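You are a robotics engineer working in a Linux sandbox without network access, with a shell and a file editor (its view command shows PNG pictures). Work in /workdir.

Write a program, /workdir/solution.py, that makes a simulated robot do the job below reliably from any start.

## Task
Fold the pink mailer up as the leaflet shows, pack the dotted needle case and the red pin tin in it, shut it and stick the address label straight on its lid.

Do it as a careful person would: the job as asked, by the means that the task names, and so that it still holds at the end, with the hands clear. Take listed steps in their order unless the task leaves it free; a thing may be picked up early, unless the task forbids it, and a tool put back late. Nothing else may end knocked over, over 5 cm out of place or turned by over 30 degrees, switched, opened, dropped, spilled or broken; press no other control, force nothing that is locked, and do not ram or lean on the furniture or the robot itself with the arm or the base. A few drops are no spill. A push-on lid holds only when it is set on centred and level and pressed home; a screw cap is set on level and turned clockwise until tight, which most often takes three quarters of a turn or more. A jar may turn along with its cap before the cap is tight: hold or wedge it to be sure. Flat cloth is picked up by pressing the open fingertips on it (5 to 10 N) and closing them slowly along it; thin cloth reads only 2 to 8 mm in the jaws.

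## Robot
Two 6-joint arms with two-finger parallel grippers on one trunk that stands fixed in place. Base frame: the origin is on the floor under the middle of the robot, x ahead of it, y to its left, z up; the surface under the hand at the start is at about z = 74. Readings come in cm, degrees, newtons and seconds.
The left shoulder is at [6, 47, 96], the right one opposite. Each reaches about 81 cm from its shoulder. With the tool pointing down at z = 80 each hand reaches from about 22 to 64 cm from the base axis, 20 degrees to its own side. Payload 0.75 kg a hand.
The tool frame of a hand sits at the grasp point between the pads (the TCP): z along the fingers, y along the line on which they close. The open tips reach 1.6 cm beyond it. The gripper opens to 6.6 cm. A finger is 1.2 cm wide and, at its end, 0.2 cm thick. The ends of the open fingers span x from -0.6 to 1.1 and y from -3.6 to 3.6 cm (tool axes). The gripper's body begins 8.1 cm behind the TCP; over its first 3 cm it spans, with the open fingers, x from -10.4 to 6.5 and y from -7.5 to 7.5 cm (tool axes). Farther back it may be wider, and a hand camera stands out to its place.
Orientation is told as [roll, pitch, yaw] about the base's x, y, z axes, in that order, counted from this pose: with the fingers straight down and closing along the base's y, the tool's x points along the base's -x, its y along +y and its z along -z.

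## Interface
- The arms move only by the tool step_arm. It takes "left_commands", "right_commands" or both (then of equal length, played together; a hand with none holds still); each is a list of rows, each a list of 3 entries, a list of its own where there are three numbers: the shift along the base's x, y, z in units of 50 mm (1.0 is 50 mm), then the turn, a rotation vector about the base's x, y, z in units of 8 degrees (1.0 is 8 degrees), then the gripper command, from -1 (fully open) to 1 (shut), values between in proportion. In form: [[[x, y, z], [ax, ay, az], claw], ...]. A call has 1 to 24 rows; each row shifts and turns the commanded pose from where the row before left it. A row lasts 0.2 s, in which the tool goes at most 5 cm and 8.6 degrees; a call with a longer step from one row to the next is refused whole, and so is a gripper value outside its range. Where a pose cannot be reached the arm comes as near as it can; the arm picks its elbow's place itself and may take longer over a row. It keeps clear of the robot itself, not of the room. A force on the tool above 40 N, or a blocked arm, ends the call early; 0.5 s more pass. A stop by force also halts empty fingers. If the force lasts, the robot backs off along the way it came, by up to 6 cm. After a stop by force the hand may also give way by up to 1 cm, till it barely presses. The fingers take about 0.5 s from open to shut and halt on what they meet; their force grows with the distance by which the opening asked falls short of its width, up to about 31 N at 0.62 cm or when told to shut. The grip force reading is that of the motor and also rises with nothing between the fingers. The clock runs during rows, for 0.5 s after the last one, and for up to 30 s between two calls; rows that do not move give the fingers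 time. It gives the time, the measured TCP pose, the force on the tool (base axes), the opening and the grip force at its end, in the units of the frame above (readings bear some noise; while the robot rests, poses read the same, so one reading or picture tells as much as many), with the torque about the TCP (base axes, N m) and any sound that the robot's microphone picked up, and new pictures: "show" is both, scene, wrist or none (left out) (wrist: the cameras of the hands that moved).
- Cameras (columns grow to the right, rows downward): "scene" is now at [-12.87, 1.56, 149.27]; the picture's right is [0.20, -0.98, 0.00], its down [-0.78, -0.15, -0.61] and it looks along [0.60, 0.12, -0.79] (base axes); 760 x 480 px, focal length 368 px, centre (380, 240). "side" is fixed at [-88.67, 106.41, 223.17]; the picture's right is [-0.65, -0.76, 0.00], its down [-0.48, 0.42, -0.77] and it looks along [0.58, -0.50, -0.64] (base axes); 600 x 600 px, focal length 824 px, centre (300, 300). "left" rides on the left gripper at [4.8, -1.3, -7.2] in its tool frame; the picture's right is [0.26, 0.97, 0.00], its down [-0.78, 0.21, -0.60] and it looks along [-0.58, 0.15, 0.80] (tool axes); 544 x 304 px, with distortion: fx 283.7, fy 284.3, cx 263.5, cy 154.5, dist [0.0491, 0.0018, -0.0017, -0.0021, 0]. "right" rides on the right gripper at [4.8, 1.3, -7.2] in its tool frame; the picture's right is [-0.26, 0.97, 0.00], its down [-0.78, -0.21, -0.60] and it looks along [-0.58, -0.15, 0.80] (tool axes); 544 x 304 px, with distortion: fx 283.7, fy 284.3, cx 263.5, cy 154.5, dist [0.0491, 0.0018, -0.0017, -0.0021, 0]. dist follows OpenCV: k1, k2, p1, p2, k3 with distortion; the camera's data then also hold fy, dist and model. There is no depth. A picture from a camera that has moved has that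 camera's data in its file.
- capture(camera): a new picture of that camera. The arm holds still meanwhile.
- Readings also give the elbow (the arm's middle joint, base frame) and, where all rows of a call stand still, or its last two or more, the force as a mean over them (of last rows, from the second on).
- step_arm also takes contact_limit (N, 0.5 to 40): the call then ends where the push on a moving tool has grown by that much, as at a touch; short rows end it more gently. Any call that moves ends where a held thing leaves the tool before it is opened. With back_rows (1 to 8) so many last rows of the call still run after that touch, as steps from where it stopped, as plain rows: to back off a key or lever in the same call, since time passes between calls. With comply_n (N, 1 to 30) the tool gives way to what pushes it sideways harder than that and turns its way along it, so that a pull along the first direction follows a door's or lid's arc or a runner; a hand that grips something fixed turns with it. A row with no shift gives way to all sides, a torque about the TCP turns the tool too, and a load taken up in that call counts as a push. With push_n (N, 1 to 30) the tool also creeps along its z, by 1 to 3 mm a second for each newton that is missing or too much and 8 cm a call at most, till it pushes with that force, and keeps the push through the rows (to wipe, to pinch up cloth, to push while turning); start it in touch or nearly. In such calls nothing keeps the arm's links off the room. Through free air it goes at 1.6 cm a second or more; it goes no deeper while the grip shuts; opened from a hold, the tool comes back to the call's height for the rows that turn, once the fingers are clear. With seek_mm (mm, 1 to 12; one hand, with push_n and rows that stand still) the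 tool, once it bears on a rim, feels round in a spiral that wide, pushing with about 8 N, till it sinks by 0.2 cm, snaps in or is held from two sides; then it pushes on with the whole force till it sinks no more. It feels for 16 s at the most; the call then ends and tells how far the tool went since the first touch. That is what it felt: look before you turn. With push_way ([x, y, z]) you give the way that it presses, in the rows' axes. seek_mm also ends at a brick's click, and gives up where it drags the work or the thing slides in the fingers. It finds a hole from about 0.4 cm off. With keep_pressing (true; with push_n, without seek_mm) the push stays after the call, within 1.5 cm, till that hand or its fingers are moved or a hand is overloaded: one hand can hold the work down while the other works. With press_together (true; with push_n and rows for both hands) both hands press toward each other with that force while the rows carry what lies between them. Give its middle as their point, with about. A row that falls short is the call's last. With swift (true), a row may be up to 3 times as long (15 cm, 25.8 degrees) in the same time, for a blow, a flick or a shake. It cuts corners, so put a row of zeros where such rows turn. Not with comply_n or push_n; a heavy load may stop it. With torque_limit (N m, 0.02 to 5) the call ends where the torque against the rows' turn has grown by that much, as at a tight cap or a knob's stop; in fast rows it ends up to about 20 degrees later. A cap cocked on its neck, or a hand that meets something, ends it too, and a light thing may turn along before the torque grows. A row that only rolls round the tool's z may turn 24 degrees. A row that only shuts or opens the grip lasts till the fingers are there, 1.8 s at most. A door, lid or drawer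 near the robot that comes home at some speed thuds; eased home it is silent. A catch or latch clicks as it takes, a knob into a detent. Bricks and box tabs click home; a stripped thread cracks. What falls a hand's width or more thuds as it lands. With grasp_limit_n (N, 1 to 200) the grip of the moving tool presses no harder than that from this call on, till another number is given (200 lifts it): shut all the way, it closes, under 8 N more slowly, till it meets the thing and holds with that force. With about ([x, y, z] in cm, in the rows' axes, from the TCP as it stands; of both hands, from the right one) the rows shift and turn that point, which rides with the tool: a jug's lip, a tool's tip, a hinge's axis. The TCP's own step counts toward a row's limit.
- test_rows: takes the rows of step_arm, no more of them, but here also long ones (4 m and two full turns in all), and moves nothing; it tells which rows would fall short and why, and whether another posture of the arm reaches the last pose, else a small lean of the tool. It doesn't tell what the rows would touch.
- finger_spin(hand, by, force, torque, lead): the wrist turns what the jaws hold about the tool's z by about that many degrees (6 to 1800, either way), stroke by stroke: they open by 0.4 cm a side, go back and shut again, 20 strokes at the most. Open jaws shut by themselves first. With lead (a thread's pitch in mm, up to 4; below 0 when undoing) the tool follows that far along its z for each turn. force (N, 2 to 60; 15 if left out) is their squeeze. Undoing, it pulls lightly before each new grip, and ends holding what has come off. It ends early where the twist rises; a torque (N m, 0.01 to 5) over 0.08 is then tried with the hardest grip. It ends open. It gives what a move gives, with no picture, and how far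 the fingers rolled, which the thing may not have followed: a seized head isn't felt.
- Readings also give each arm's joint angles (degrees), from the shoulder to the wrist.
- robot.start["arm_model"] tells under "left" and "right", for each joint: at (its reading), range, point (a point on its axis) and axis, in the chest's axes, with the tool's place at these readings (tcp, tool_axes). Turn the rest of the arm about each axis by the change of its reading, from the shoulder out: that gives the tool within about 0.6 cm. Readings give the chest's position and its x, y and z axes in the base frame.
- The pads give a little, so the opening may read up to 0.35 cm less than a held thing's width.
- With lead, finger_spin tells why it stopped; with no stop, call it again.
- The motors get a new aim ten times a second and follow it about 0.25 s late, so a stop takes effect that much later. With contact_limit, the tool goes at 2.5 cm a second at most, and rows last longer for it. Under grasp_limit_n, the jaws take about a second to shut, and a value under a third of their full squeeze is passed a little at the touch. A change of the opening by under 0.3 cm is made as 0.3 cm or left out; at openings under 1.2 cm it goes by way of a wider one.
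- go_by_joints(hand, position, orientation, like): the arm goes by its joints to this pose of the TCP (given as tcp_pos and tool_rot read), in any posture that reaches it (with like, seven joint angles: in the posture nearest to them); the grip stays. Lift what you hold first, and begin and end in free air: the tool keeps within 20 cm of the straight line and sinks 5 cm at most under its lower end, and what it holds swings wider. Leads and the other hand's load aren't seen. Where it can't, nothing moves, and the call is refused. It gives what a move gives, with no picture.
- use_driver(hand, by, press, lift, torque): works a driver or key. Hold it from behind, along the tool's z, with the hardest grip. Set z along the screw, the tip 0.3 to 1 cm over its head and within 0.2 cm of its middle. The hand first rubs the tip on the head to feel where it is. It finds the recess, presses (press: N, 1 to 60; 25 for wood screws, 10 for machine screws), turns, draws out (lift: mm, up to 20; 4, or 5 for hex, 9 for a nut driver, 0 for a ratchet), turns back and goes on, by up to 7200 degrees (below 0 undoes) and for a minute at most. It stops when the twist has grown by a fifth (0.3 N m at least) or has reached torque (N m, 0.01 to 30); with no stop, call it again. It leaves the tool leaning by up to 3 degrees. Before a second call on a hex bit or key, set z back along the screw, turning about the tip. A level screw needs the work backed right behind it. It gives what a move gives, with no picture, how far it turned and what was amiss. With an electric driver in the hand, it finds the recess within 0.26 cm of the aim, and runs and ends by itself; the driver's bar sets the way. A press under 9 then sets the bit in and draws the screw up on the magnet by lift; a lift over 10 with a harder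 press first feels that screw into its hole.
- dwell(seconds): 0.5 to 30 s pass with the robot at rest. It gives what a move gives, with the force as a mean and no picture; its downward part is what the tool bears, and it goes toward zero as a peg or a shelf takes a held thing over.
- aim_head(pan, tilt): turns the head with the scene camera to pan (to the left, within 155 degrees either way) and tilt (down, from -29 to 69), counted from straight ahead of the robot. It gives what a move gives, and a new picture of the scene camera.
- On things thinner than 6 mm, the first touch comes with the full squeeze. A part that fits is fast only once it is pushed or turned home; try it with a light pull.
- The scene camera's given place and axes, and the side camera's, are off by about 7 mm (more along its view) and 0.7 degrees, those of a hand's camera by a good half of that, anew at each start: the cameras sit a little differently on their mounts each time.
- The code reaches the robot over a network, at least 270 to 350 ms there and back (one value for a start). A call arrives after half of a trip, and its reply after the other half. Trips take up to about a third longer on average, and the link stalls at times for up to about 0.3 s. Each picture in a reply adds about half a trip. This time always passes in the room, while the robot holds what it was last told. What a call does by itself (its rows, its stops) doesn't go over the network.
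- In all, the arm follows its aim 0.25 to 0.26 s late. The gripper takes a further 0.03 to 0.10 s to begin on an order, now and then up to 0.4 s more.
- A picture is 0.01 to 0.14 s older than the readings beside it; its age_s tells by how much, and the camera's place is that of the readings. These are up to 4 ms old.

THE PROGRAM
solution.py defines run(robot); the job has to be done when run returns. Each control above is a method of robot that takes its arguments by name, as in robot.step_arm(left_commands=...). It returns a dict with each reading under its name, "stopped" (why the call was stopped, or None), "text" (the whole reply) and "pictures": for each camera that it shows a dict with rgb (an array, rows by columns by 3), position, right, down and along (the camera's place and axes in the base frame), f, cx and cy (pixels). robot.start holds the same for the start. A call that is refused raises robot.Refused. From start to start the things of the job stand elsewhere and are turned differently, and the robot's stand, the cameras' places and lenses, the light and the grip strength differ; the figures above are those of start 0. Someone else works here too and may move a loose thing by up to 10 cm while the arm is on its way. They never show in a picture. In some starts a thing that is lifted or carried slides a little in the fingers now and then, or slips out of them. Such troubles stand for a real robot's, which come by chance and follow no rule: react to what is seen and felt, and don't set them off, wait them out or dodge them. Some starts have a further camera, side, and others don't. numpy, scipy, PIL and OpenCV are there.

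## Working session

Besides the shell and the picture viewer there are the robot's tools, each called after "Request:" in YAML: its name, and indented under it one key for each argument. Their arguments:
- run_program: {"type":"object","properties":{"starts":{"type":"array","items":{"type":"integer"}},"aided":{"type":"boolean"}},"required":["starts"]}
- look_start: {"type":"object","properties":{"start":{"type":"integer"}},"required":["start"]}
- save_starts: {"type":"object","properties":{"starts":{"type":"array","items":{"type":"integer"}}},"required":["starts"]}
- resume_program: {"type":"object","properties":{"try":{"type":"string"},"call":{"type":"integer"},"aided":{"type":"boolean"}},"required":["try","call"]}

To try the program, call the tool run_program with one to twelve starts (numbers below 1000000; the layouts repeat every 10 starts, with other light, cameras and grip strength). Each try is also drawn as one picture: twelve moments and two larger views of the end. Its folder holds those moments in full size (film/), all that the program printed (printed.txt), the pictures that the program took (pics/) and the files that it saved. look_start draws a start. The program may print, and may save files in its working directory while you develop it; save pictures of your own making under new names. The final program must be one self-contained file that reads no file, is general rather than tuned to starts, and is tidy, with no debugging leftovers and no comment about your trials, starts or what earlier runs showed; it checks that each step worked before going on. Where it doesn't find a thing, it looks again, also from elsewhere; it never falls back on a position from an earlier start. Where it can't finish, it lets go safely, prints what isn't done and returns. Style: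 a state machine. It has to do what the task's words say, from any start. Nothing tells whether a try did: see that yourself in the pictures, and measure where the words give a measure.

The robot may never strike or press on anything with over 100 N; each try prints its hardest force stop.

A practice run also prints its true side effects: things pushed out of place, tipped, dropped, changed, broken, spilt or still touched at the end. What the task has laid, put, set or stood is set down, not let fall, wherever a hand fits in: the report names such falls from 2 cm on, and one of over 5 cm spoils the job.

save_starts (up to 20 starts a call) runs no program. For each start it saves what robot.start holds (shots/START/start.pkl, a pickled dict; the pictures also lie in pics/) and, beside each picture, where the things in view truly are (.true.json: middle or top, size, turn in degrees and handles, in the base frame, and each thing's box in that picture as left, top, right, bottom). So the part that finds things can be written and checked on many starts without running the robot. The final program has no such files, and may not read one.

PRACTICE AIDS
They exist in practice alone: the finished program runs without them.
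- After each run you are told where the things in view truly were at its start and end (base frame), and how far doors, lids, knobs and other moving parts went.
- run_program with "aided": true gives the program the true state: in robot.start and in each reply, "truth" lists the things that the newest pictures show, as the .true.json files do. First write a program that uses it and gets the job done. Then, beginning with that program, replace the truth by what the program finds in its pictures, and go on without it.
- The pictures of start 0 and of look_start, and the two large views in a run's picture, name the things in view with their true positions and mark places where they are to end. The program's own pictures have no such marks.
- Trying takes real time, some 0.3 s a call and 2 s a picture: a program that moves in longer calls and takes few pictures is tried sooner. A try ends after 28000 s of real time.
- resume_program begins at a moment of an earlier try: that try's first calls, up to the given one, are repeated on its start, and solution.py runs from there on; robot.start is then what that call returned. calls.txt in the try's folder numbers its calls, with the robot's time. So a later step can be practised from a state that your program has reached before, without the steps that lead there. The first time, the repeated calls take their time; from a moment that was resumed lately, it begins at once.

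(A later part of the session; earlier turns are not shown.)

```bash
cd /workdir; cat dev/job.py
```

```text
# ------------------------------------------------------- the state machine

MIDDLE = vec(35.5, -1.5)                # where both arms reach all round the mailer
EAR_HOLD = ("back ear", -1)


class Job(Packer):
    """Each state does one step, measures the outcome, and tells if it worked."""

    def __init__(self, robot):
        super().__init__(robot)
        self.visits = dict.fromkeys(STATES, 0)
        self.board = None               # the middle of the board, which the flat mailer shows
        self.home = None                # where the mailer is to stand, (place, yaw)
        self.leeway = (3.5, 11)         # how far from there it may get, in cm and degrees
        self.carrying = False           # the left hand holds a thing
        self.has_label = False          # the right hand holds the label
        self.heard = {}                 # side: the count of clicks before it was first rolled over

    def note_things(self):
        view = self.view("scene")
        self.things = [thing for thing in (spot(name, view, self.level) for name in BERTHS) if thing]

    def get_bearings(self):
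        if not self.survey():
            return False
        self.note_things()
        self.blocks = self.blocks[:1]
        label = spot("label", self.view("scene"), self.level + FEEDER) or self.find("label")
        if label is None:
            return False
        self.blocks.append((label.place + (-1.5, -6, -12), label.place + (10.5, 6, 0)))
        self.report("things", label.place, [thing.place for thing in self.things])
        if not self.calibrate():
            return False
        self.board = self.box.at(0, 7.35)
        return True

    def station(self):
        """A pose on the board for the flat mailer, with room for the hands that sweep low beside it."""
        def cost(place):
            flat = Mailer(place, SQUARE, np.zeros(len(CREASES)))
            swept = np.array([flat.at(u, v) for u, v in ((-19, 14), (-22, 10), (-24, 6), (-23, 2), (-21, -2))])
            return (0.03 * abs(place[1] - 2) + crowding(flat.edges()[0], self.blocks, self.things)
                    + 0.2 * crowding(swept, self.blocks, self.things))

        x, least = max(MIDDLE[0], self.board[0] - 10), self.blocks[1][1][1] + 26
        return min((vec(x, y, self.box.place[2]) for y in least + np.arange(0, 12, 0.5)), key=cost), SQUARE

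    def at_home(self, shift, twist):
        place, yaw = self.home
        return np.linalg.norm((self.box.place - place)[:2]) < shift and abs(wrap(self.box.yaw - yaw)) < twist

    def slide_home(self):
        """Slides the mailer, its front wall standing, to its place if it has got too far from it."""
        for _ in range(2):
            if not self.at_home(*self.leeway):
                self.drag_by_front(self.route(*self.home))
                self.look({"front": (None, 5)})
        return self.at_home(*self.leeway)

    def raised(self, name):
        return self.box.angle[name] + (self.box.angle["rim", name[1]] if name[0] == "inner" else 0) > 11

    def handle(self, stops):
        """The flap by which to drag the flat mailer, the left back ear if that will do, and the hands that lift and take it."""
        options = []
        for arm, name in ((self.left, EAR_HOLD), (self.left, ("inner", -1)), (self.right, ("inner", 1)),
                          (self.right, ("inner", -1)), (self.left, ("inner", 1)), (self.left, "front"), (self.right, "front")):
            aside = self.free_spot(name)
            lifts = {hand: 5 if self.raised(name) else self.lift_plan(hand, name, aside)[0] for hand in (arm, self.other(arm))}
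            lifter, take = max(lifts, key=lifts.get), self.take_plan(arm, name, aside, stops)[0]
            options.append((lifts[lifter] + 2 * take - (name == "front"), name, aside, lifter, arm))
            if options[-1][0] > (7.3 if name == EAR_HOLD else 8.5) or self.at_home(2.5, 8):
                break
        return max(options, key=lambda option: option[0])[1:]

    def place_mailer(self):
        self.home = self.station()
        if self.box.angle[EAR_HOLD] > 25 and self.at_home(2.5, 8):
            return True
        name, aside, lifter, arm = self.handle(self.route(*self.home))
        self.report("place", self.home, lifter.name, arm.name, name)
        if not self.raised(name):
            self.travel({self.other(lifter): self.rest_pose(self.other(lifter))})
            if not self.lift_edge(lifter, name, aside):
                self.look()
                return False
        self.travel({self.other(arm): self.rest_pose(self.other(arm))})
        _, R, stops = self.take_plan(arm, name, aside, self.route(*self.home))
        taken = self.take_flap(arm, name, aside, R)
        if taken and stops:
            # A side flap straightens out before it pulls the mailer along.
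            out, (place, yaw) = outward(self.box, name), stops[-1]
            slack = np.clip((place - self.box.place) @ out, 0, 2.5) * out * (name[0] == "inner")
            self.drag(arm, stops[:-1] + [(place + slack, yaw)])
            self.belief.state[POSE[:3]] -= slack
        self.grip(arm, jaws(4.5))
        self.leave(arm)
        self.look({name: (22, 8), ("outer", name[1]): (8, 6)} if name[0] == "inner" else {name: (43, 8)}, shift=1.5, twist=5)
        return self.box.angle[EAR_HOLD] > 25 and self.at_home(2.5, 8)

    def lift_flaps(self):
        flaps = ((self.right, "front"), (self.right, ("inner", 1)), (self.left, ("inner", -1)))
        self.survey_pose()
        self.note_things()
        for arm, name in flaps:
            if not self.raised(name):
                if not self.lift_edge(arm, name, self.free_spot(name)):
                    break
                if name != "front":
                    self.travel({arm: self.look_pose(-arm.side)})
        self.look()
        return all(self.raised(name) for _, name in flaps) and self.at_home(*self.leeway)

    def fold_front(self):
        self.bend_front(150)
        self.look({"front": (88, 5), ("front ear", 1): (-22, 6), ("front ear", -1): (-22, 6)})
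        return self.box.angle["front"] > 70

    def fold_back(self):
        self.bend_back(162)
        self.look({"back": (84, 8), EAR_HOLD: (3, 10), ("back ear", 1): (-3, 4), "lid": (-3, 6), "front": (None, 5)},
                  {"back": (None, 12), EAR_HOLD: (None, 10)}, shift=1.5, twist=6)
        return self.box.angle["back"] > 70

    def fold_ears(self, s):
        ears = [ear for ear in (("back ear", s), ("front ear", s)) if self.box.angle[ear] < 60]
        self.bend_ears(s, ears)
        self.look({"back": (None, 4), "front": (None, 4), ("wing", s): (0, 4)})
        self.belief.expect({ear: (-15, 10) for ear in ears if not self.shown(ear)})
        return all(self.box.angle[ear] > 60 for ear in ears)

    def square_walls(self):
        for wall in ("back", "front"):
            if self.box.angle[wall] < 83:
                self.square_wall(wall, -1)
        self.look()
        return min(self.box.angle["back"], self.box.angle["front"]) > 76

    def stand_side(self, s):
        flap = ("inner", s)
        if self.raised(flap) or self.lift_edge(self.hand(s), flap, self.free_spot(flap)):
            self.raise_side(s)
            self.look({("outer", s): (42, 6), ("rim", s): (4, 3), flap: (18, 6)}, {("outer", s): (None, 10), flap: (None, 8)})
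        else:
            self.look()
        return self.box.angle["outer", s] > 30

    def crease_rim(self, s):
        self.heard.setdefault(s, self.clicks)
        self.press_rim(s)
        self.look({("outer", s): (52, 6), ("rim", s): (48, 6), ("inner", s): (36, 14)}, {("outer", s): (48, 10)})
        return self.box.angle["rim", s] + self.box.angle["inner", s] > 55

    def side_shut(self, s):
        """Looks whether a side wall stands doubled, or has sprung open again."""
        creases = ("outer", s), ("rim", s), ("inner", s)
        walls = {"back": (None, 4), "front": (None, 4)}
        shut = {**walls, **dict(zip(creases, ((90, 2), (79, 2), (101, 2)))), ("back ear", s): (90, 2), ("front ear", s): (90, 2)}
        curled = {**walls, **dict(zip(creases, ((52, 8), (40, 10), (64, 10))))}
        self.look(*((shut,) if self.clicks > self.heard[s] else (curled, shut)), shift=1.5, twist=5)
        return min(self.box.angle[name] for name in creases) > 70

    def fold_side(self, s):
        for _ in range(2):
            self.roll_side(s)
            if self.side_shut(s):
                return True
        return False

    def latch_side(self, s):
        self.press_rim(s)
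        return self.side_shut(s) and self.clicks > self.heard[s]

    def centre_box(self):
        self.home, self.leeway = (vec(max(MIDDLE[0], self.board[0] - 12), MIDDLE[1], self.box.place[2]), SQUARE), (2.4, 7)
        return self.slide_home()

    def outside(self, name):
        """The thing of this name if it is seen outside the box."""
        thing = self.find(name)
        return thing if thing and (np.abs(self.box.local(thing.place)[:2]) > (HALF_U, HALF_V + 1)).any() else None

    def pack(self, name):
        arm, thing = self.left, self.outside(name)
        if thing is None:
            self.look()
            return self.lies_inside(arm, name)
        if not self.pick(arm, thing):
            self.let_go(arm, GAPE, 9)
            return False
        self.carrying = True
        self.stow(arm, name)
        self.carrying = False
        packed = self.lies_inside(arm, name) or self.outside(name) is None
        self.look()
        return packed

    def fold_wing(self, s):
        if self.hold_side(-s):
            self.bend_wing(s, 130)
            if s > 0 and self.box.angle["tuck"] < 48:
                self.bend_tuck(s, 122)
        self.let_go(self.hand(-s))
        self.look({"lid": (None, 6)})
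        return self.box.angle["wing", s] > 55

    def tuck_ready(self):
        return self.box.angle["tuck"] > 48 and self.box.angle["lid"] < 28

    def fold_tuck(self):
        if not self.tuck_ready():
            self.approach({self.left: self.hold_rim(-1)}, {self.left: SHUT}, 6)
            self.press(self.left, 24)
            self.bend_tuck(1, 122)
            self.leave(self.left)
            self.look({"lid": (None, 8)}, {"lid": (15, 12)}, shift=1.5, twist=6)
        return self.tuck_ready()

    def square_wings(self):
        self.squeeze_wings(162)
        self.look({"lid": (None, 8)}, shift=1.5, twist=5)
        return min(self.box.angle["wing", s] for s in (-1, 1)) > 86

    def shut_box(self):
        self.shut_lid(1)
        self.look({"lid": (88, 5), "tuck": (92, 2)}, {"lid": (52, 8), "tuck": (43, 10)}, shift=1.5, twist=5)
        return self.box.angle["lid"] > 80

    def fetch_label(self):
        if not self.has_label:
            label = self.find("label")
            self.has_label = label is not None and self.take_label(self.right, label)
        return self.has_label

    def stick_label(self):
        laid = self.lay_label(self.right, self.left)
        self.has_label = False
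        return laid

    def finish_label(self):
        label = self.smooth_label(self.left, self.right)
        self.look()
        return (label is not None and abs((label.yaw - self.box.yaw) % 180 - 90) < 8
                and self.box.angle["lid"] > 80)

    def get_clear(self):
        """Sets down what the left hand carries, lets go of the mailer and draws both hands up."""
        if self.carrying and self.left.width > 4:
            self.set_aside(self.left)
        self.carrying = False
        for arm in self.arms:
            grip = SHUT if self.has_label and arm is self.right else jaws(arm.width + 1.5)
            tip, R = arm.pose()
            rise = max(self.level + 12 - tip[2], 0)
            away = tip + min(rise, 6) * unit(Z - 3 * R[:, 2])
            self.insist(arm, Way(push=np.zeros(3)), Way(grip=grip, rows=3), Way(away), Way(vec(*away[:2], tip[2] + rise)))

    def work(self, state="get bearings"):
        """Goes through the states; gives the one that could not be done, or None."""
        stopped = False
        while state:
            step, arguments, onward, back, tries = STATES[state]
            self.visits[state] += 1
            if self.visits[state] > tries:
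                break
            self.report("##", state)
            try:
                if stopped:
                    self.get_clear()
                    if self.board is not None and not self.has_label:
                        self.look({name: (None, 8) for name in CREASES}, shift=2, twist=6)
                stopped = False
                if self.box.angle["front"] > 70 and self.box.angle["lid"] < 28:
                    self.slide_home()
                state = onward if step(self, *arguments) else back or state
            except (Stopped, self.robot.Refused) as stop:
                self.report("STOP", stop)
                stopped, state = True, back or state
            except Lost:
                break
            self.checkpoint(state, stopped)
        return state

    def retire(self):
        """Ends with both hands open, high up and to the sides."""
        self.has_label = False
        for _ in range(3):
            try:
                self.get_clear()
                self.travel({arm: self.rest_pose(arm) for arm in self.arms}, OPEN)
                return
            except (Stopped, self.robot.Refused):
                continue


# state: (step, its arguments, the next state, the state after a failure if not the same, tries)
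STATES = {
    "get bearings": (Job.get_bearings, (), "place the mailer", None, 3),
    "place the mailer": (Job.place_mailer, (), "lift the flaps", None, 16),
    "lift the flaps": (Job.lift_flaps, (), "fold the front wall", "place the mailer", 9),
    "fold the front wall": (Job.fold_front, (), "fold the back wall", "lift the flaps", 3),
    "fold the back wall": (Job.fold_back, (), "fold the left ears", None, 3),
    "fold the left ears": (Job.fold_ears, (-1,), "fold the right ears", None, 3),
    "fold the right ears": (Job.fold_ears, (1,), "square the walls", None, 3),
    "square the walls": (Job.square_walls, (), "raise the left side", None, 3),
    "raise the left side": (Job.stand_side, (-1,), "crease the left rim", None, 4),
    "crease the left rim": (Job.crease_rim, (-1,), "fold the left side", None, 5),
    "fold the left side": (Job.fold_side, (-1,), "latch the left side", "crease the left rim", 4),
    "latch the left side": (Job.latch_side, (-1,), "raise the right side", "fold the left side", 4),
    "raise the right side": (Job.stand_side, (1,), "crease the right rim", None, 4),
    "crease the right rim": (Job.crease_rim, (1,), "fold the right side", None, 5),
    "fold the right side": (Job.fold_side, (1,), "latch the right side", "crease the right rim", 4),
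    "latch the right side": (Job.latch_side, (1,), "centre the box", "fold the right side", 4),
    "centre the box": (Job.centre_box, (), "pack the needle case", None, 5),
    "pack the needle case": (Job.pack, ("needle case",), "pack the pin tin", None, 6),
    "pack the pin tin": (Job.pack, ("pin tin",), "fold the left wing", None, 6),
    "fold the left wing": (Job.fold_wing, (-1,), "fold the right wing", None, 3),
    "fold the right wing": (Job.fold_wing, (1,), "fold the tuck", None, 3),
    "fold the tuck": (Job.fold_tuck, (), "square the wings", None, 6),
    "square the wings": (Job.square_wings, (), "shut the lid", None, 6),
    "shut the lid": (Job.shut_box, (), "fetch the label", "fold the tuck", 3),
    "fetch the label": (Job.fetch_label, (), "stick the label on", None, 4),
    "stick the label on": (Job.stick_label, (), "smooth the label", "fetch the label", 3),
    "smooth the label": (Job.finish_label, (), None, None, 2),
}


def run(robot):
    job = Job(robot)
    stuck = job.work()
    job.retire()
    names = list(STATES)
    print("Not done: " + ", ".join(names[names.index(stuck):]) + "." if stuck else "The mailer is folded, packed, shut and labelled.")
```

```bash
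cd /workdir; cat dev/fold.py
```

```text
# ----------------------------------------------------------------- folding

SQUARE = -90                            # the mailer's yaw when its lid points away from the robot


def rest_angle(bend, held=False):
    """Where a crease comes to rest after it has been bent this far, and perhaps held there a while."""
    return (0.625 if held else 0.55) * max(bend - 8, 0)


def across(R, way):
    """The line on which the jaws close, pointing the same way as `way`."""
    return R[:, 1] * np.sign(R[:, 1] @ way)


def outward(box, name):
    """The way in which a flap points while the mailer lies flat."""
    return box.way(*PANELS[name][2], 0)


def free_edge(box, name, aside):
    """A point on the outer face of a flap's free edge, and the way in which the flap points."""
    _, _, out, outline = PANELS[name]
    u, v = np.multiply(out, np.dot(outline, out).max()) + aside * np.abs(out[::-1])
    return box.at(u, v, -SKIN, name), box.frames[name][0] @ vec(*out, 0)


def stance(box, s, out, ahead, roll):
    """Tool axes for a hand that leans out to side s and towards the front; at roll 0 its camera is on the lid's side."""
    return leaning(box.way(s * np.tan(np.radians(out)), -np.tan(np.radians(ahead)), 1),
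                   box.way(-s * sin(roll), cos(roll), 0))


def spring(box, name, rest, stiffness, radius):
    """The force with which a flap must be pushed at this distance from its crease."""
    angle = box.angle[name]
    return stiffness * max(angle - max(rest, rest_angle(angle)), 0) / radius * box.frames[name][0][:, 2]


def against(box, name, u, v, R):
    """Where the shut fingers go to touch a panel's outer face, their tip before the point (u, v)."""
    axes = box.frames[name][0]
    fingers = np.array([(x, y * (0.2 + 0.25 * back), -back) for back in np.arange(0, 6, 0.25) for y in (-1, 1)
                        for x in np.linspace(-0.6 - 0.42 * back, 0.6 + 0.15 * back, 7)]) @ R.T @ axes
    reach = max(z for x, y, z in fingers if inside_outline(PANELS[name][3], (u + x, v + y)))
    return box.at(u, v, -SKIN - reach, name)


def under_edge(box, name, aside, R, width, out, bite=1.4):
    """Where the hand is when the pad of its outer finger bears a raised flap."""
    edge, way = free_edge(box, name, aside)
    pad = -R[:, 2]
    if way @ out < pad @ out:
        pad = way
    bite = min(bite, (edge[2] - box.place[2] - 0.25) / max(pad[2], 0.01)) if way @ out > 0 else bite
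    return edge - bite * pad - across(R, out) * width / 2


class Folder(Base):
    def hand(self, s):
        """The arm on the side of the mailer where u has this sign."""
        return self.right if s > 0 else self.left

    def room(self, arm, tip, R, width=GAPE):
        """How freely a hand stands at a pose: 1 is enough."""
        return min(ease(arm, tip, R) / 5, 2 * clearance(hull(tip, R, width), self.blocks), 1.5)

    def look_pose(self, s):
        return self.box.at(17 * s, -1.5, 10.5), stance(self.box, s, 5, 4, -90)

    def look(self, *outcomes, shift=1.0, twist=4):
        """Draws both hands back and measures the mailer; each outcome is a guess, {crease: (angle, doubt)}."""
        for attempt in range(3):
            if attempt:
                self.belief.expect(outcomes[0] if outcomes else {})
                self.survey()
            self.travel({self.hand(s): self.look_pose(s) for s in (-1, 1)}, OPEN, show="wrist", grasp_limit_n=200)
            self.views, best, share = [self.view(arm.name) for arm in self.arms], None, 0.0
            for outcome in outcomes or [{}]:
                trial = self.belief.copy()
                trial.expect(outcome)
                trial.loosen(shift, twist)
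                found = trial.observe(self.views, (0, -9, 9), 70)
                self.report("  guess", round(found, 2))
                if found > share:
                    best, share = trial, found
                if share > 0.93:
                    break
            if share > FITS:
                self.adopt(best)
                self.report("look", round(share, 2))
                return
        raise Lost

    def shown(self, name):
        """Whether the last look has confirmed the edges of a panel."""
        for view in self.views:
            view.correct(self.belief.state)
        agree, count = self.belief.agreement(self.views, self.box, [NAMES.index(name)])
        self.report("  shown", name, agree, count)
        return agree >= max(0.45 * count, 5)

    def glance(self, arm):
        """Checks in a hand's picture that the mailer is still about where it was taken to be."""
        before = self.box
        self.belief.loosen(0.7, 2)
        share = self.belief.observe([self.view(arm.name)])
        self.adopt(self.belief)
        self.report("  glance", round(share, 2), self.box.place - before.place, round(self.box.yaw - before.yaw, 1))
        return share > FITS and np.linalg.norm(self.box.place - before.place) < 2.5 and abs(self.box.yaw - before.yaw) < 6

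    def approach(self, poses, grips, back=7):
        """Takes hands to {arm: (tip, R)}, the last stretch along their fingers."""
        paths = {arm: arm.swing_to(tip - back * R[:, 2], R) for arm, (tip, R) in poses.items()}
        longest = max(map(len, paths.values()))
        for arm, (tip, R) in poses.items():
            paths[arm][0].grip = grips[arm]
            paths[arm] += [Way()] * (longest - len(paths[arm])) + [Way(tip - 1.5 * R[:, 2], rows=3), Way(tip, rows=3)]
        self.move(paths, step=4.5, swing=8, grasp_limit_n=200)

    def press(self, arm, force=21):
        """Presses down with the fingertips where they stand, until the arm reads this force."""
        for _ in range(5):
            missing = force - arm.force[2]
            if missing < 3 and arm.push[2]:
                break
            self.go(arm, Way(push=arm.push - np.clip(0.75 * missing, 2, 13) * Z, rows=2), free=False, leading=0)
        self.report("   press", arm.push, arm.force)

    def leave(self, *arms, back=8):
        """Draws hands back along their fingers."""
        self.move({arm: [Way(push=np.zeros(3), rows=2), Way(arm.aimed[0] - back * arm.aimed[1][:, 2])]
                          for arm in arms})

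    def let_go(self, arm, width=3.0, back=7):
        self.insist(arm, Way(push=np.zeros(3)), Way(grip=jaws(width), rows=4))
        self.leave(arm, back=back)

    def free_spot(self, flap):
        """The place along a flap's free edge at which to take it: one where no loose thing is in a finger's way."""
        def space(aside):
            finger = self.box.at(flap[1] * (FLAP_U + 1.2), aside)
            return min([np.linalg.norm(finger - thing.place) - thing.radius for thing in self.things] + [2.5]) - 0.1 * abs(aside)

        if flap[0] == "inner":
            return max((0, -1.7, 1.7, -3.3, 3.3), key=space)
        return 3.2 if flap == "front" else 7.1

    def lift_plan(self, arm, name, aside):
        """The best upright stance and inward tilt for lifting a flat flap, after their score."""
        edge, out = free_edge(self.box, name, aside)[0], outward(self.box, name)
        along, options = np.cross(Z, out), []
        for slant in (0, 0.18, -0.18, 0.36, -0.36):
            for camera in (along, -along):
                R = leaning(Z + slant * along, camera)
                first = self.room(arm, edge - 2.4 * out, turn(7 * along) @ R)
                for tilt in (42, 37, 32, 27):
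                    tilted = turn(-tilt * along) @ R
                    free = min(first, self.room(arm, edge - 6.5 * out + 3 * across(tilted, out), tilted), 1)
                    options.append((4 * free + tilt / 42 - (3 if name == "front" else 1.2) * abs(slant)
                                    - 0.001 * np.linalg.norm(rotvec(R @ arm.aimed[1].T)), R, tilt))
                    if free >= min(first, 1):
                        break
        return max(options, key=lambda option: option[0])

    def lift_edge(self, arm, name, aside):
        """Clamps a flat flap between one fingertip at its edge and one pressed on the card, and tips it up."""
        _, upright, tilt = self.lift_plan(arm, name, aside)
        edge, out = free_edge(self.box, name, aside)[0], outward(self.box, name)
        along = np.cross(Z, out)
        self.report("  lift", name, tilt, round(upright[:, 2] @ along, 2))

        def posed(finger, side, lean, width, **more):
            R = turn(lean * along) @ upright
            return Way(finger - side * across(R, out) * width / 2, R, **more)

        start = posed(edge + 0.6 * out + 5 * Z, 1, 5.5, GAPE)
        self.travel({arm: (start.tip, start.R)}, OPEN, show="wrist")
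        if not self.glance(arm):
            return False
        edge = free_edge(self.box, name, aside)[0]
        start = posed(edge + 0.6 * out + 0.6 * Z, 1, 5.5, GAPE)
        self.go(arm, Way(start.tip + 1.5 * Z, rows=2), Way(start.tip, rows=3), grasp_limit_n=200)
        self.go(arm, Way(rows=5), Way(start.tip - 1.3 * out, rows=10), Way(rows=1), free=False,
                push_n=3, push_way=[0, 0, -1])
        tip, R = arm.pose()
        finger = edge - 0.7 * out + (tip + across(R, out) * GAPE / 2 - edge)[2] * Z
        self.belief.state[POSE[:2]] -= 0.9 * out[:2]
        arm.goal = arm.solve(posed(finger, 1, 5.5, GAPE).tip, start.R, arm.goal)[0]
        arm.told = arm.goal + arm.lead
        steps = [(3.4, GAPE), (2.4, 6.28), (1.3, 5.96)] if name == "front" else [(3.9, GAPE), (2.9, 6.28), (1.9, 5.96), (0.9, 5.64)]
        self.go(arm, posed(finger, 1, *steps[0], push=-10 * Z - 3 * out, rows=4), free=False, leading=0)
        self.press(arm, 24)
        push = arm.push
        self.go(arm, *[posed(finger + 0.115 * max(2.4 - lean, 0) * Z - (GAPE - width) / 4 * out, 1, lean, width,
                             grip=jaws(width), push=push, rows=4) for lean, width in steps[1:]], free=False, leading=0)
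        self.grip(arm, SHUT, 6)
        clamped, (tip, R) = arm.width, arm.aimed
        anchor = tip - across(R, out) * clamped / 2
        for leans in (np.linspace(steps[-1][0], -16, 7), np.linspace(-16, -tilt, 7)):
            self.go(arm, *[posed(anchor, -1, lean, clamped - 0.6 * sin(lean) ** 2, push=push, rows=2)
                           for lean in leans[1:]], free=False)
            self.report("   tilt", round(leans[-1]), round(clamped, 2), arm.width, arm.force)
            held = arm.width > clamped - 1.0
            if not held:
                break
        tip, R = arm.aimed
        self.insist(arm, Way(push=0.6 * push), Way(tip + 0.2 * across(R, out), grip=jaws(arm.width + 0.45), rows=2),
                    Way(anchor + across(R, out) * GAPE / 2 + 0.3 * Z, grip=OPEN, rows=2),
                    Way(tip + out + 3.5 * Z, turn(0.4 * tilt * along) @ R))
        self.belief.expect({name: (rest_angle((1.35 if "ear" in name[0] else 1.0) * tilt) if held else 4, 6)})
        return held

    def route(self, goal, goal_yaw):
        """Poses, (place, yaw), through which the mailer slides to a goal, clear of things."""
        box, twist = self.box, wrap(goal_yaw - self.box.yaw)
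        card, stops = box.local(box.edges()[0][::3]), [(box.place, box.yaw)]
        blocks = self.blocks + [(vec(goal[0] + 28, -70, 70), vec(120, 70, 100))]
        shifts = np.array([(x, y, 0) for x in np.arange(-6, 6.1, 0.5) for y in np.arange(-10, 10.1, 0.5)])
        for k in np.linspace(0, 1, max(int(abs(twist) / 12), 3) + 1):
            yaw, places = box.yaw + k * twist, box.place + k * (goal - box.place) + shifts
            cost = (crowding(places[:, None] + card @ turn(Z * yaw).T, blocks, self.things)
                    + 0.004 * (shifts ** 2).sum(1) + 0.004 * ((places - stops[-1][0]) ** 2).sum(1))
            stops.append((places[cost.argmin()], yaw))
        return stops[1:-1] + [(goal, box.yaw + twist)]

    def carried(self, tip, R, stop):
        """Where a hand that holds the mailer is once the mailer has come to (place, yaw)."""
        Q = turn(Z * (stop[1] - self.box.yaw))
        return stop[0] + Q @ (tip - self.box.place), Q @ R

    def reached(self, arm, tip, R, stops):
        """The first stops of a route, as far as a hand that holds the mailer at this pose can follow it."""
        q = arm.posture(tip, R)[0]
        for k, stop in enumerate(stops):
            pose = self.carried(tip, R, stop)
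            q, miss = arm.solve(*pose, q)
            if miss > 0.1 or np.abs(q[:, None] - arm.limits).min() < 2 or clearance(hull(*pose, 1), self.blocks) < 1:
                return stops[:k]
        return stops

    def take_plan(self, arm, name, aside, stops):
        """The best stance for taking a raised flap, after its score, and how much of a route the hand can follow in it."""
        edge, out = free_edge(self.box, name, aside)[0], outward(self.box, name)
        tip, along, options = edge - 2.4 * out + 2 * Z, np.cross(out, Z), []
        for slant in (0, 0.15, -0.15, 0.3, -0.3):
            for camera in (-along, along):
                R = leaning(Z + 0.2 * out + slant * along, camera)
                part = self.reached(arm, tip - 2 * out, R, stops)
                options.append((min(self.room(arm, tip, R), 1) + len(part) / len(stops) - abs(slant)
                                - 0.001 * np.linalg.norm(rotvec(R @ arm.aimed[1].T)), R, part))
        return max(options, key=lambda option: option[0])

    def hold_plan(self, arm, name, aside, R):
        """Where the other hand holds the mailer down while this one takes a flap."""
        box, holder, options = self.box, self.other(arm), []
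        edge, out = free_edge(box, name, aside)[0], outward(box, name)
        body = np.vstack([hull(edge - 2.4 * out - 5 * R[:, 2], R), hull(edge - 2.4 * out, R), hull(edge - 4.4 * out + 2 * Z, R, 1)])
        spots = [(0, 9), (0, 16), (5, 16), (-5, 16)] if name == "front" else [
            (-name[1] * u, v) for u, v in ((5, aside), (7, aside), (7, aside / 2), (5, 0), (7, -3), (1, aside))]
        for rank, (u, v) in enumerate(spots):
            for lean in (-out, holder.side * Y, unit(holder.side * Y - 1.01 * out)):
                for camera in (out, np.cross(out, Z), np.cross(Z, out)):
                    tip, axes = box.at(u, v, SKIN), leaning(Z + 0.47 * lean, camera)
                    apart = gap(body, np.vstack([hull(tip, axes, 0), hull(tip - 7 * axes[:, 2], axes, 0)]))
                    options.append((min(apart, 4) + 3 * min(self.room(holder, tip, axes, 0), 1) - 0.08 * rank, (tip, axes)))
        return max(options, key=lambda option: option[0])[1]

    def take_flap(self, arm, name, aside, R):
        """Takes a raised flap between the jaws, turning it nearly upright."""
        box, holder, out, ways = self.box, self.other(arm), outward(self.box, name), []
        for k, width in zip(np.linspace(0, 1, 6), (4.5, 4.5, 3.5, 2.5, 1.7, 1.2)):
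            angle = box.angle[name] + k * (76 - box.angle[name])
            bent = box.bent({name: angle - 36 * k, ("rim", name[1]): 12 * k, ("outer", name[1]): 24 * k}
                            if name[0] == "inner" else {name: angle})
            ways.append(Way(under_edge(bent, name, aside, R, width, out, 2.2) - 0.15 * out, R, jaws(width), rows=3))
        start = ways[0].tip + 1.1 * out
        self.travel({arm: (start - 5 * R[:, 2], R)}, jaws(4.5))
        self.approach({arm: (start, R), holder: self.hold_plan(arm, name, aside, R)}, {arm: jaws(4.5), holder: SHUT}, 5)
        self.press(holder)
        self.go(arm, *ways, free=False)
        self.grip(arm, SHUT)
        self.leave(holder, back=7)
        self.travel({holder: (holder.aimed[0] + vec(0, 8 * holder.side, 3), holder.aimed[1])})
        self.travel({holder: self.rest_pose(holder)})
        self.report("  take", arm.width)
        return 0.1 < arm.width < 0.7

    def drag_by_front(self, stops):
        """Takes the upright front wall with the hand that can follow the most of a route, and slides the mailer along it."""
        box, options = self.box, []
        for s in (-1, 1):
            for lean in (10, 25):
                arm, tip, R = self.hand(s), box.at(3.0 * s, -8.4, 0, "front"), stance(box, s, lean, 90 - box.angle["front"], -90)
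                part = self.reached(arm, tip, R, stops)
                options.append((min(self.room(arm, tip, R, 3.6), 1) + len(part) / len(stops) - lean / 200, arm, tip, R, part))
        _, arm, tip, R, part = max(options, key=lambda option: option[0])
        self.travel({self.other(arm): self.rest_pose(self.other(arm))})
        self.approach({arm: (tip, R)}, {arm: jaws(3.6)}, 7)
        self.grip(arm, SHUT)
        self.report("  front held", arm.name, arm.width, len(part), len(stops))
        if part and 0.1 < arm.width < 0.7:
            self.drag(arm, part)
        self.let_go(arm, 3.6)

    def drag(self, arm, stops):
        """Slides the mailer, held by one hand, through these (place, yaw)."""
        tip, R = arm.aimed
        ways = [Way(*self.carried(tip + 0.4 * Z, R, stop)) for stop in stops]
        self.belief.loosen(2, 8)
        self.go(arm, Way(tip + 0.4 * Z, rows=2), *ways, Way(ways[-1].tip - 0.4 * Z, rows=3), step=1.2, swing=4, holding=True)
        self.belief.state[POSE] = *stops[-1][0], wrap(stops[-1][1])

    def bend_front(self, target):
        """Pushes the raised front wall over, so far that it springs back to upright."""
        box, arm, holder, ways = self.box, self.right, self.left, []
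        rest = box.angle["front"]
        for angle in np.linspace(rest, target, 14):
            bent = box.bent({"front": angle})
            R = stance(box, 1, 8, np.interp(angle, (25, 110), (7, 25)), -90)
            width = np.interp(angle, (60, 130), (GAPE, 4.5))
            ways.append(Way(under_edge(bent, "front", 2.6, R, width, -box.v), R, jaws(width),
                            spring(bent, "front", rest, 0.67, 4.6) * (0.7, 0.7, 1) + 1.5 * box.v * (angle < 70)
                            - 0.4 * max(angle - 142, 0) * Z, rows=2))
        hold = box.at(-4.5, 3.2, SKIN), stance(box, -1, 33, -8, 90)
        self.approach({arm: (ways[0].tip - 1.0 * box.v, ways[0].R), holder: hold}, {arm: ways[0].grip, holder: SHUT}, 6)
        self.press(holder, 25)
        for part in (ways[:8], ways[8:] + [Way(rows=24)]):
            self.go(arm, *part, free=False)
            self.report("   front", box.local(arm.tip) - box.local(arm.aimed[0]), arm.force)
        back = [way for way in ways[::-1] if way.tip @ box.v > under_edge(box.bent({"front": 84}), "front", 2.6, way.R, 6, -box.v) @ box.v]
        self.go(arm, *[Way(way.tip, way.R, way.grip) for way in back[1::2] + back[-1:]], Way(back[-1].tip - 0.5 * box.v + 5 * Z))
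        self.leave(holder)

    @staticmethod
    def ear_pinch(box):
        """The pose in which the fingers lie along the left back ear, slanted towards the lid."""
        R = box.frames["back ear", -1][0]
        return box.at(-9.8, 8.45, 0, ("back ear", -1)), leaning(R @ vec(-cos(36), sin(36), 0), R[:, 1])

    def bend_back(self, target):
        """Pinches the left back ear and rolls the back wall over the base, which the board holds flat."""
        box, arm, ear, ways = self.box, self.left, ("back ear", -1), []
        for angle in np.linspace(max(box.angle["back"], 14), target, 15):
            bent = box.bent({"back": angle, ear: np.interp(angle, (14, 90, 160), (43, 0, -32)),
                             "lid": min(0, 1.7 * (152 - angle))})
            ways.append(Way(*self.ear_pinch(bent), push=-np.interp(angle, (60, 150), (0, 9)) * Z, rows=2))
        self.approach({arm: (ways[0].tip, ways[0].R)}, {arm: jaws(3.2)}, 5)
        self.grip(arm, SHUT)
        self.report("  pinch", arm.width)
        if not 0.1 < arm.width < 0.7:
            self.leave(arm)
            return
        for part in (ways[1:8], ways[8:] + [Way(rows=24)]):
            self.go(arm, *part, holding=True)
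            self.report("   roll", arm.tip - arm.aimed[0], rotvec(arm.pose()[1] @ arm.aimed[1].T), arm.force, arm.width)
        self.go(arm, *ways[-2:6:-1])
        self.grip(arm, jaws(3.5))
        self.leave(arm, back=6)

    def hold_base(self, s):
        """Where the other hand holds the base down while side s is folded."""
        box = self.box
        return box.at(-3.8 * s, 0.3, SKIN), stance(box, -s, 13, 11, 0)

    def ear_ways(self, ear, target):
        """A fingertip's path round an ear's hinge, from behind the ear to the target angle."""
        box, (kind, s), ways = self.box, ear, []
        t, rest, wall = (1 if kind == "back ear" else -1), box.angle[ear], PANELS[ear][0]
        stances = np.array(((40, -24, -100), (44, 0, -118), (44, 14, -162)) if t > 0 else
                           ((34, -10, -55), (42, -8, -80), (42, -9, -105)))
        for angle in np.linspace(-26 if t > 0 else -46, target, 15):
            bent = box.bent({ear: angle, wall: box.angle[wall] + np.interp(angle, (80, 140), (0, 7))})
            R = stance(box, s, *[np.interp(angle, (0, 75, 150), column) for column in stances.T])
            radius = np.interp(angle, (30, 85, 135), (3.9, 3.2, 4.0))
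            height = np.interp(angle, (10, 85, 150), (1.3, 1.8, 1.1))
            ways.append(Way(against(bent, ear, (EAR_U + radius) * s, (HALF_V + height) * t, R), R,
                            push=0.7 * spring(bent, ear, rest, 0.2, radius) * (1 - (angle > 90) * abs(box.v)), rows=2))
            ways[-1].angle = angle
        return ways[1:] if t < 0 and clearance(hull(ways[0].tip, ways[0].R, 0), self.blocks) < 1.8 else ways

    def bend_ears(self, s, ears):
        """Pushes ears of one side far into the box, so that they spring back to square."""
        arm, holder = self.hand(s), self.hand(-s)
        for k, ear in enumerate(ears):
            target = 152 if ear[0] == "back ear" else 147
            ways = self.ear_ways(ear, target)
            poses = {arm: (ways[0].tip, ways[0].R), **({} if k else {holder: self.hold_base(s)})}
            self.approach(poses, {arm: SHUT, holder: SHUT}, 8)
            if not k:
                self.press(holder)
            for part in (ways[1:11], ways[11:] + [Way(rows=16)]):
                self.go(arm, *part, free=False)
                self.report("   ear", self.box.local(arm.tip) - self.box.local(arm.aimed[0]), arm.force)
            back = [Way(way.tip, way.R) for way in ways[-2::-1] if way.angle > 70]
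            self.go(arm, *back, Way(back[-1].tip - 7 * back[-1].R[:, 2]))
            self.belief.expect({ear: (rest_angle(target, True), 10)})
        self.leave(holder, back=9)

    def raise_side(self, s):
        """Pushes a side flap up from the board until it stands by itself."""
        box, arm, holder, flap, out, ways = self.box, self.hand(s), self.hand(-s), ("inner", s), s * self.box.u, []
        aside = self.free_spot(flap)
        for k in np.linspace(0, 1, 10):
            bent = box.bent({("outer", s): box.angle["outer", s] * (1 - k) + 88 * k ** 1.2,
                             ("rim", s): box.angle["rim", s] * (1 - k) + 14 * k, flap: box.angle[flap] * (1 - k) + 28 * k})
            R = stance(box, s, np.interp(k, (0.05, 0.45), (8, 26)), 4, 180)
            width = np.interp(k, (0.4, 1), (GAPE, 4.5))
            ways.append(Way(under_edge(bent, flap, np.interp(k, (0.2, 0.6), (aside, 0)), R, width, out, 1.6 + k), R, jaws(width),
                            (1 + k) * bent.frames[flap][0][:, 2] - out * (1 - k), rows=2))
        self.approach({arm: (ways[0].tip + 0.8 * out, ways[0].R), holder: self.hold_base(s)}, {arm: OPEN, holder: SHUT}, 8)
        self.press(holder)
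        for part in (ways[:4], ways[4:]):
            self.go(arm, *part, free=False)
            self.report("   raise", box.local(arm.tip) - box.local(arm.aimed[0]), arm.force)
        self.go(arm, *[Way(way.tip, way.R, way.grip) for way in ways[-2:4:-1]], Way(ways[5].tip + 0.5 * out + 6 * Z))
        self.leave(holder, back=9)

    def square_wall(self, wall, s):
        """Pinches an ear of a sagging wall and holds the wall upright by it until the crease has set."""
        box, arm, ear, ways = self.box, self.hand(s), (wall + " ear", s), []
        t, lean = (1, 26) if wall == "back" else (-1, -12)
        for angle in np.linspace(box.angle[wall], 92, 3):
            bent = box.bent({wall: angle})
            R = bent.frames[ear][0]
            ways.append(Way(bent.at(s * (EAR_U + 3.1), t * (HALF_V + 2.9), 0, ear),
                            leaning(R @ vec(s * sin(lean), t * cos(lean), 0), -s * t * R[:, 0]), push=-1.5 * len(ways) * Z, rows=3))
        self.approach({arm: (ways[0].tip, ways[0].R)}, {arm: jaws(2.6)}, 5)
        self.grip(arm, SHUT)
        if 0.1 < arm.width < 0.7:
            self.go(arm, *ways[1:], Way(rows=18), free=False)
            self.belief.expect({wall: (84, 4)})
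        self.report("   wall held", arm.width, box.local(arm.tip) - box.local(arm.aimed[0]), arm.force)
        self.let_go(arm, 2.6, 6)

    def press_rim(self, s):
        """Stands a side wall up and bears on its rim with one fingertip, the other one backing the wall.

        That creases the rim, which is too narrow to give before the inner wall does; or it clicks the tab home.
        """
        box, arm, holder, out = self.box, self.hand(s), self.hand(-s), s * self.box.u

        def posed(inward, height, lean, roll=-73, push=None, rows=3):
            R = stance(box, s, lean, 21, roll)
            return Way(box.at(s * (HALF_U - inward), 2.2, height) - across(R, box.v) * GAPE / 2, R, OPEN, push, rows)

        ways = [posed(-9.6, 5.6, 3), posed(-5.2, 5.9, 8), posed(-2.3, 6.6, 11, push=-out), posed(-0.7, 6.9, 13, push=-2 * out),
                posed(0.35, 6.8, 14, push=-2 * out), posed(0.35, 6.3, 14, -72, -2 * out - 4 * Z)]
        self.approach({arm: (ways[0].tip, ways[0].R), holder: self.hold_base(s)}, {arm: OPEN, holder: SHUT}, 8)
        self.press(holder)
        self.go(arm, *ways[1:], free=False)
        self.report("   on rim", box.local(arm.tip) - box.local(arm.aimed[0]), arm.force)
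        self.press(arm, 14)
        self.go(arm, posed(0.55, 6.1, 12, -70, arm.push - 6 * out - 7 * Z, 5), Way(rows=3), free=False)
        self.report("   broken", box.local(arm.tip) - box.local(arm.aimed[0]), arm.force)
        self.go(arm, posed(0.65, 5.75, -2, -65, arm.push + 6 * out, 8), free=False)
        self.press(arm, 28)
        self.go(arm, Way(rows=14), free=False)
        self.report("   creased", box.local(arm.tip) - box.local(arm.aimed[0]), arm.force)
        self.insist(arm, Way(push=np.zeros(3), rows=2), posed(0.2, 6.9, 3, -67), posed(-2.5, 7.2, 5, -70), posed(-6, 8.5, 5))
        self.leave(holder, back=9)

    def roll_ways(self, s):
        """The path on which one finger rolls a curled side flap over the ears while the other stands its wall up."""
        box, out, ways = self.box, s * self.box.u, []
        corner = box.at(s * (HALF_U + SKIN), 0, 5.6)
        for inward, height, lean, force in ((-4.8, 6.3, 33, 0), (0, 6.4, 33, 1), (3.6, 6.4, 33, 1), (3.5, 4.9, 27, 2), (3.4, 3.6, 18, 2),
                                            (3.15, 2.5, 6, 1), (2.95, 1.7, -8, 1)):
            R, finger = stance(box, s, lean, np.interp(lean, (5, 25), (28, 6)), 180), box.at(s * (HALF_U - inward), 0, height)
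            width = max((corner - finger) @ out / cos(lean), (corner - finger) @ across(R, out)) if inward > 0 else 4.5
            ways.append(Way(finger + across(R, out) * width / 2, R, jaws(width), -force * (Z + out * (lean > 20)), rows=5))
        return ways

    def latch(self, arm, way, out):
        """Squeezes a rolled side shut and strokes it down, which sets its tab into the slot."""
        clicks, width = self.clicks, GAPE * (1 - way.grip) / 2
        self.go(arm, way, *[Way(way.tip + across(way.R, out) * (width - narrower) / 2, way.R, jaws(narrower), -2 * Z, rows=3)
                            for narrower in np.linspace(width, 1.6, 4)[1:]], free=False, grasp_limit_n=9)
        self.grip(arm, SHUT, 9)
        self.report("   squeezed", arm.width)
        for limit in (9, 16):
            if arm.width > 1.5:
                # The tab has caught on the floor; rocking the hand about the wall's top lifts it on.
                (tip, R), Q = arm.aimed, turn(10 * np.cross(Z, out))
                pivot = tip + across(R, out) * arm.width / 2 - 4.3 * R[:, 2]
                self.go(arm, Way(pivot + Q @ (tip - pivot), Q @ R, rows=6), Way(rows=4), Way(tip, R, rows=5),
                        free=False, grasp_limit_n=limit)
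                self.report("   rocked", limit, arm.width)
        for limit, force in ((7, 13), (6, 17), (9, 21)):
            if self.clicks == clicks and arm.width < 1.3:
                self.go(arm, Way(rows=3), Way(push=-force * Z, rows=5), Way(rows=6), free=False, grasp_limit_n=limit)
                self.report("   pressed", limit, self.box.local(arm.tip), arm.width, arm.force)

    def roll_side(self, s):
        """Rolls a side flap with a creased rim over the ears and into its slot."""
        arm, holder, ways = self.hand(s), self.hand(-s), self.roll_ways(s)
        self.approach({arm: (ways[0].tip, ways[0].R), holder: self.hold_base(s)}, {arm: ways[0].grip, holder: SHUT}, 8)
        self.press(holder)
        for part in (ways[1:3], ways[3:5]):
            self.go(arm, *part, free=False)
            self.report("   over", self.box.local(arm.tip) - self.box.local(arm.aimed[0]), arm.force, arm.width)
        self.leave(holder, back=9)
        self.travel({holder: self.look_pose(-s)}, OPEN)
        self.go(arm, *ways[5:], free=False)
        self.report("   over", self.box.local(arm.tip) - self.box.local(arm.aimed[0]), arm.force, arm.width)
        self.latch(arm, ways[-1], s * self.box.u)
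        self.let_go(arm, GAPE, 8)
        self.report("   left")
```

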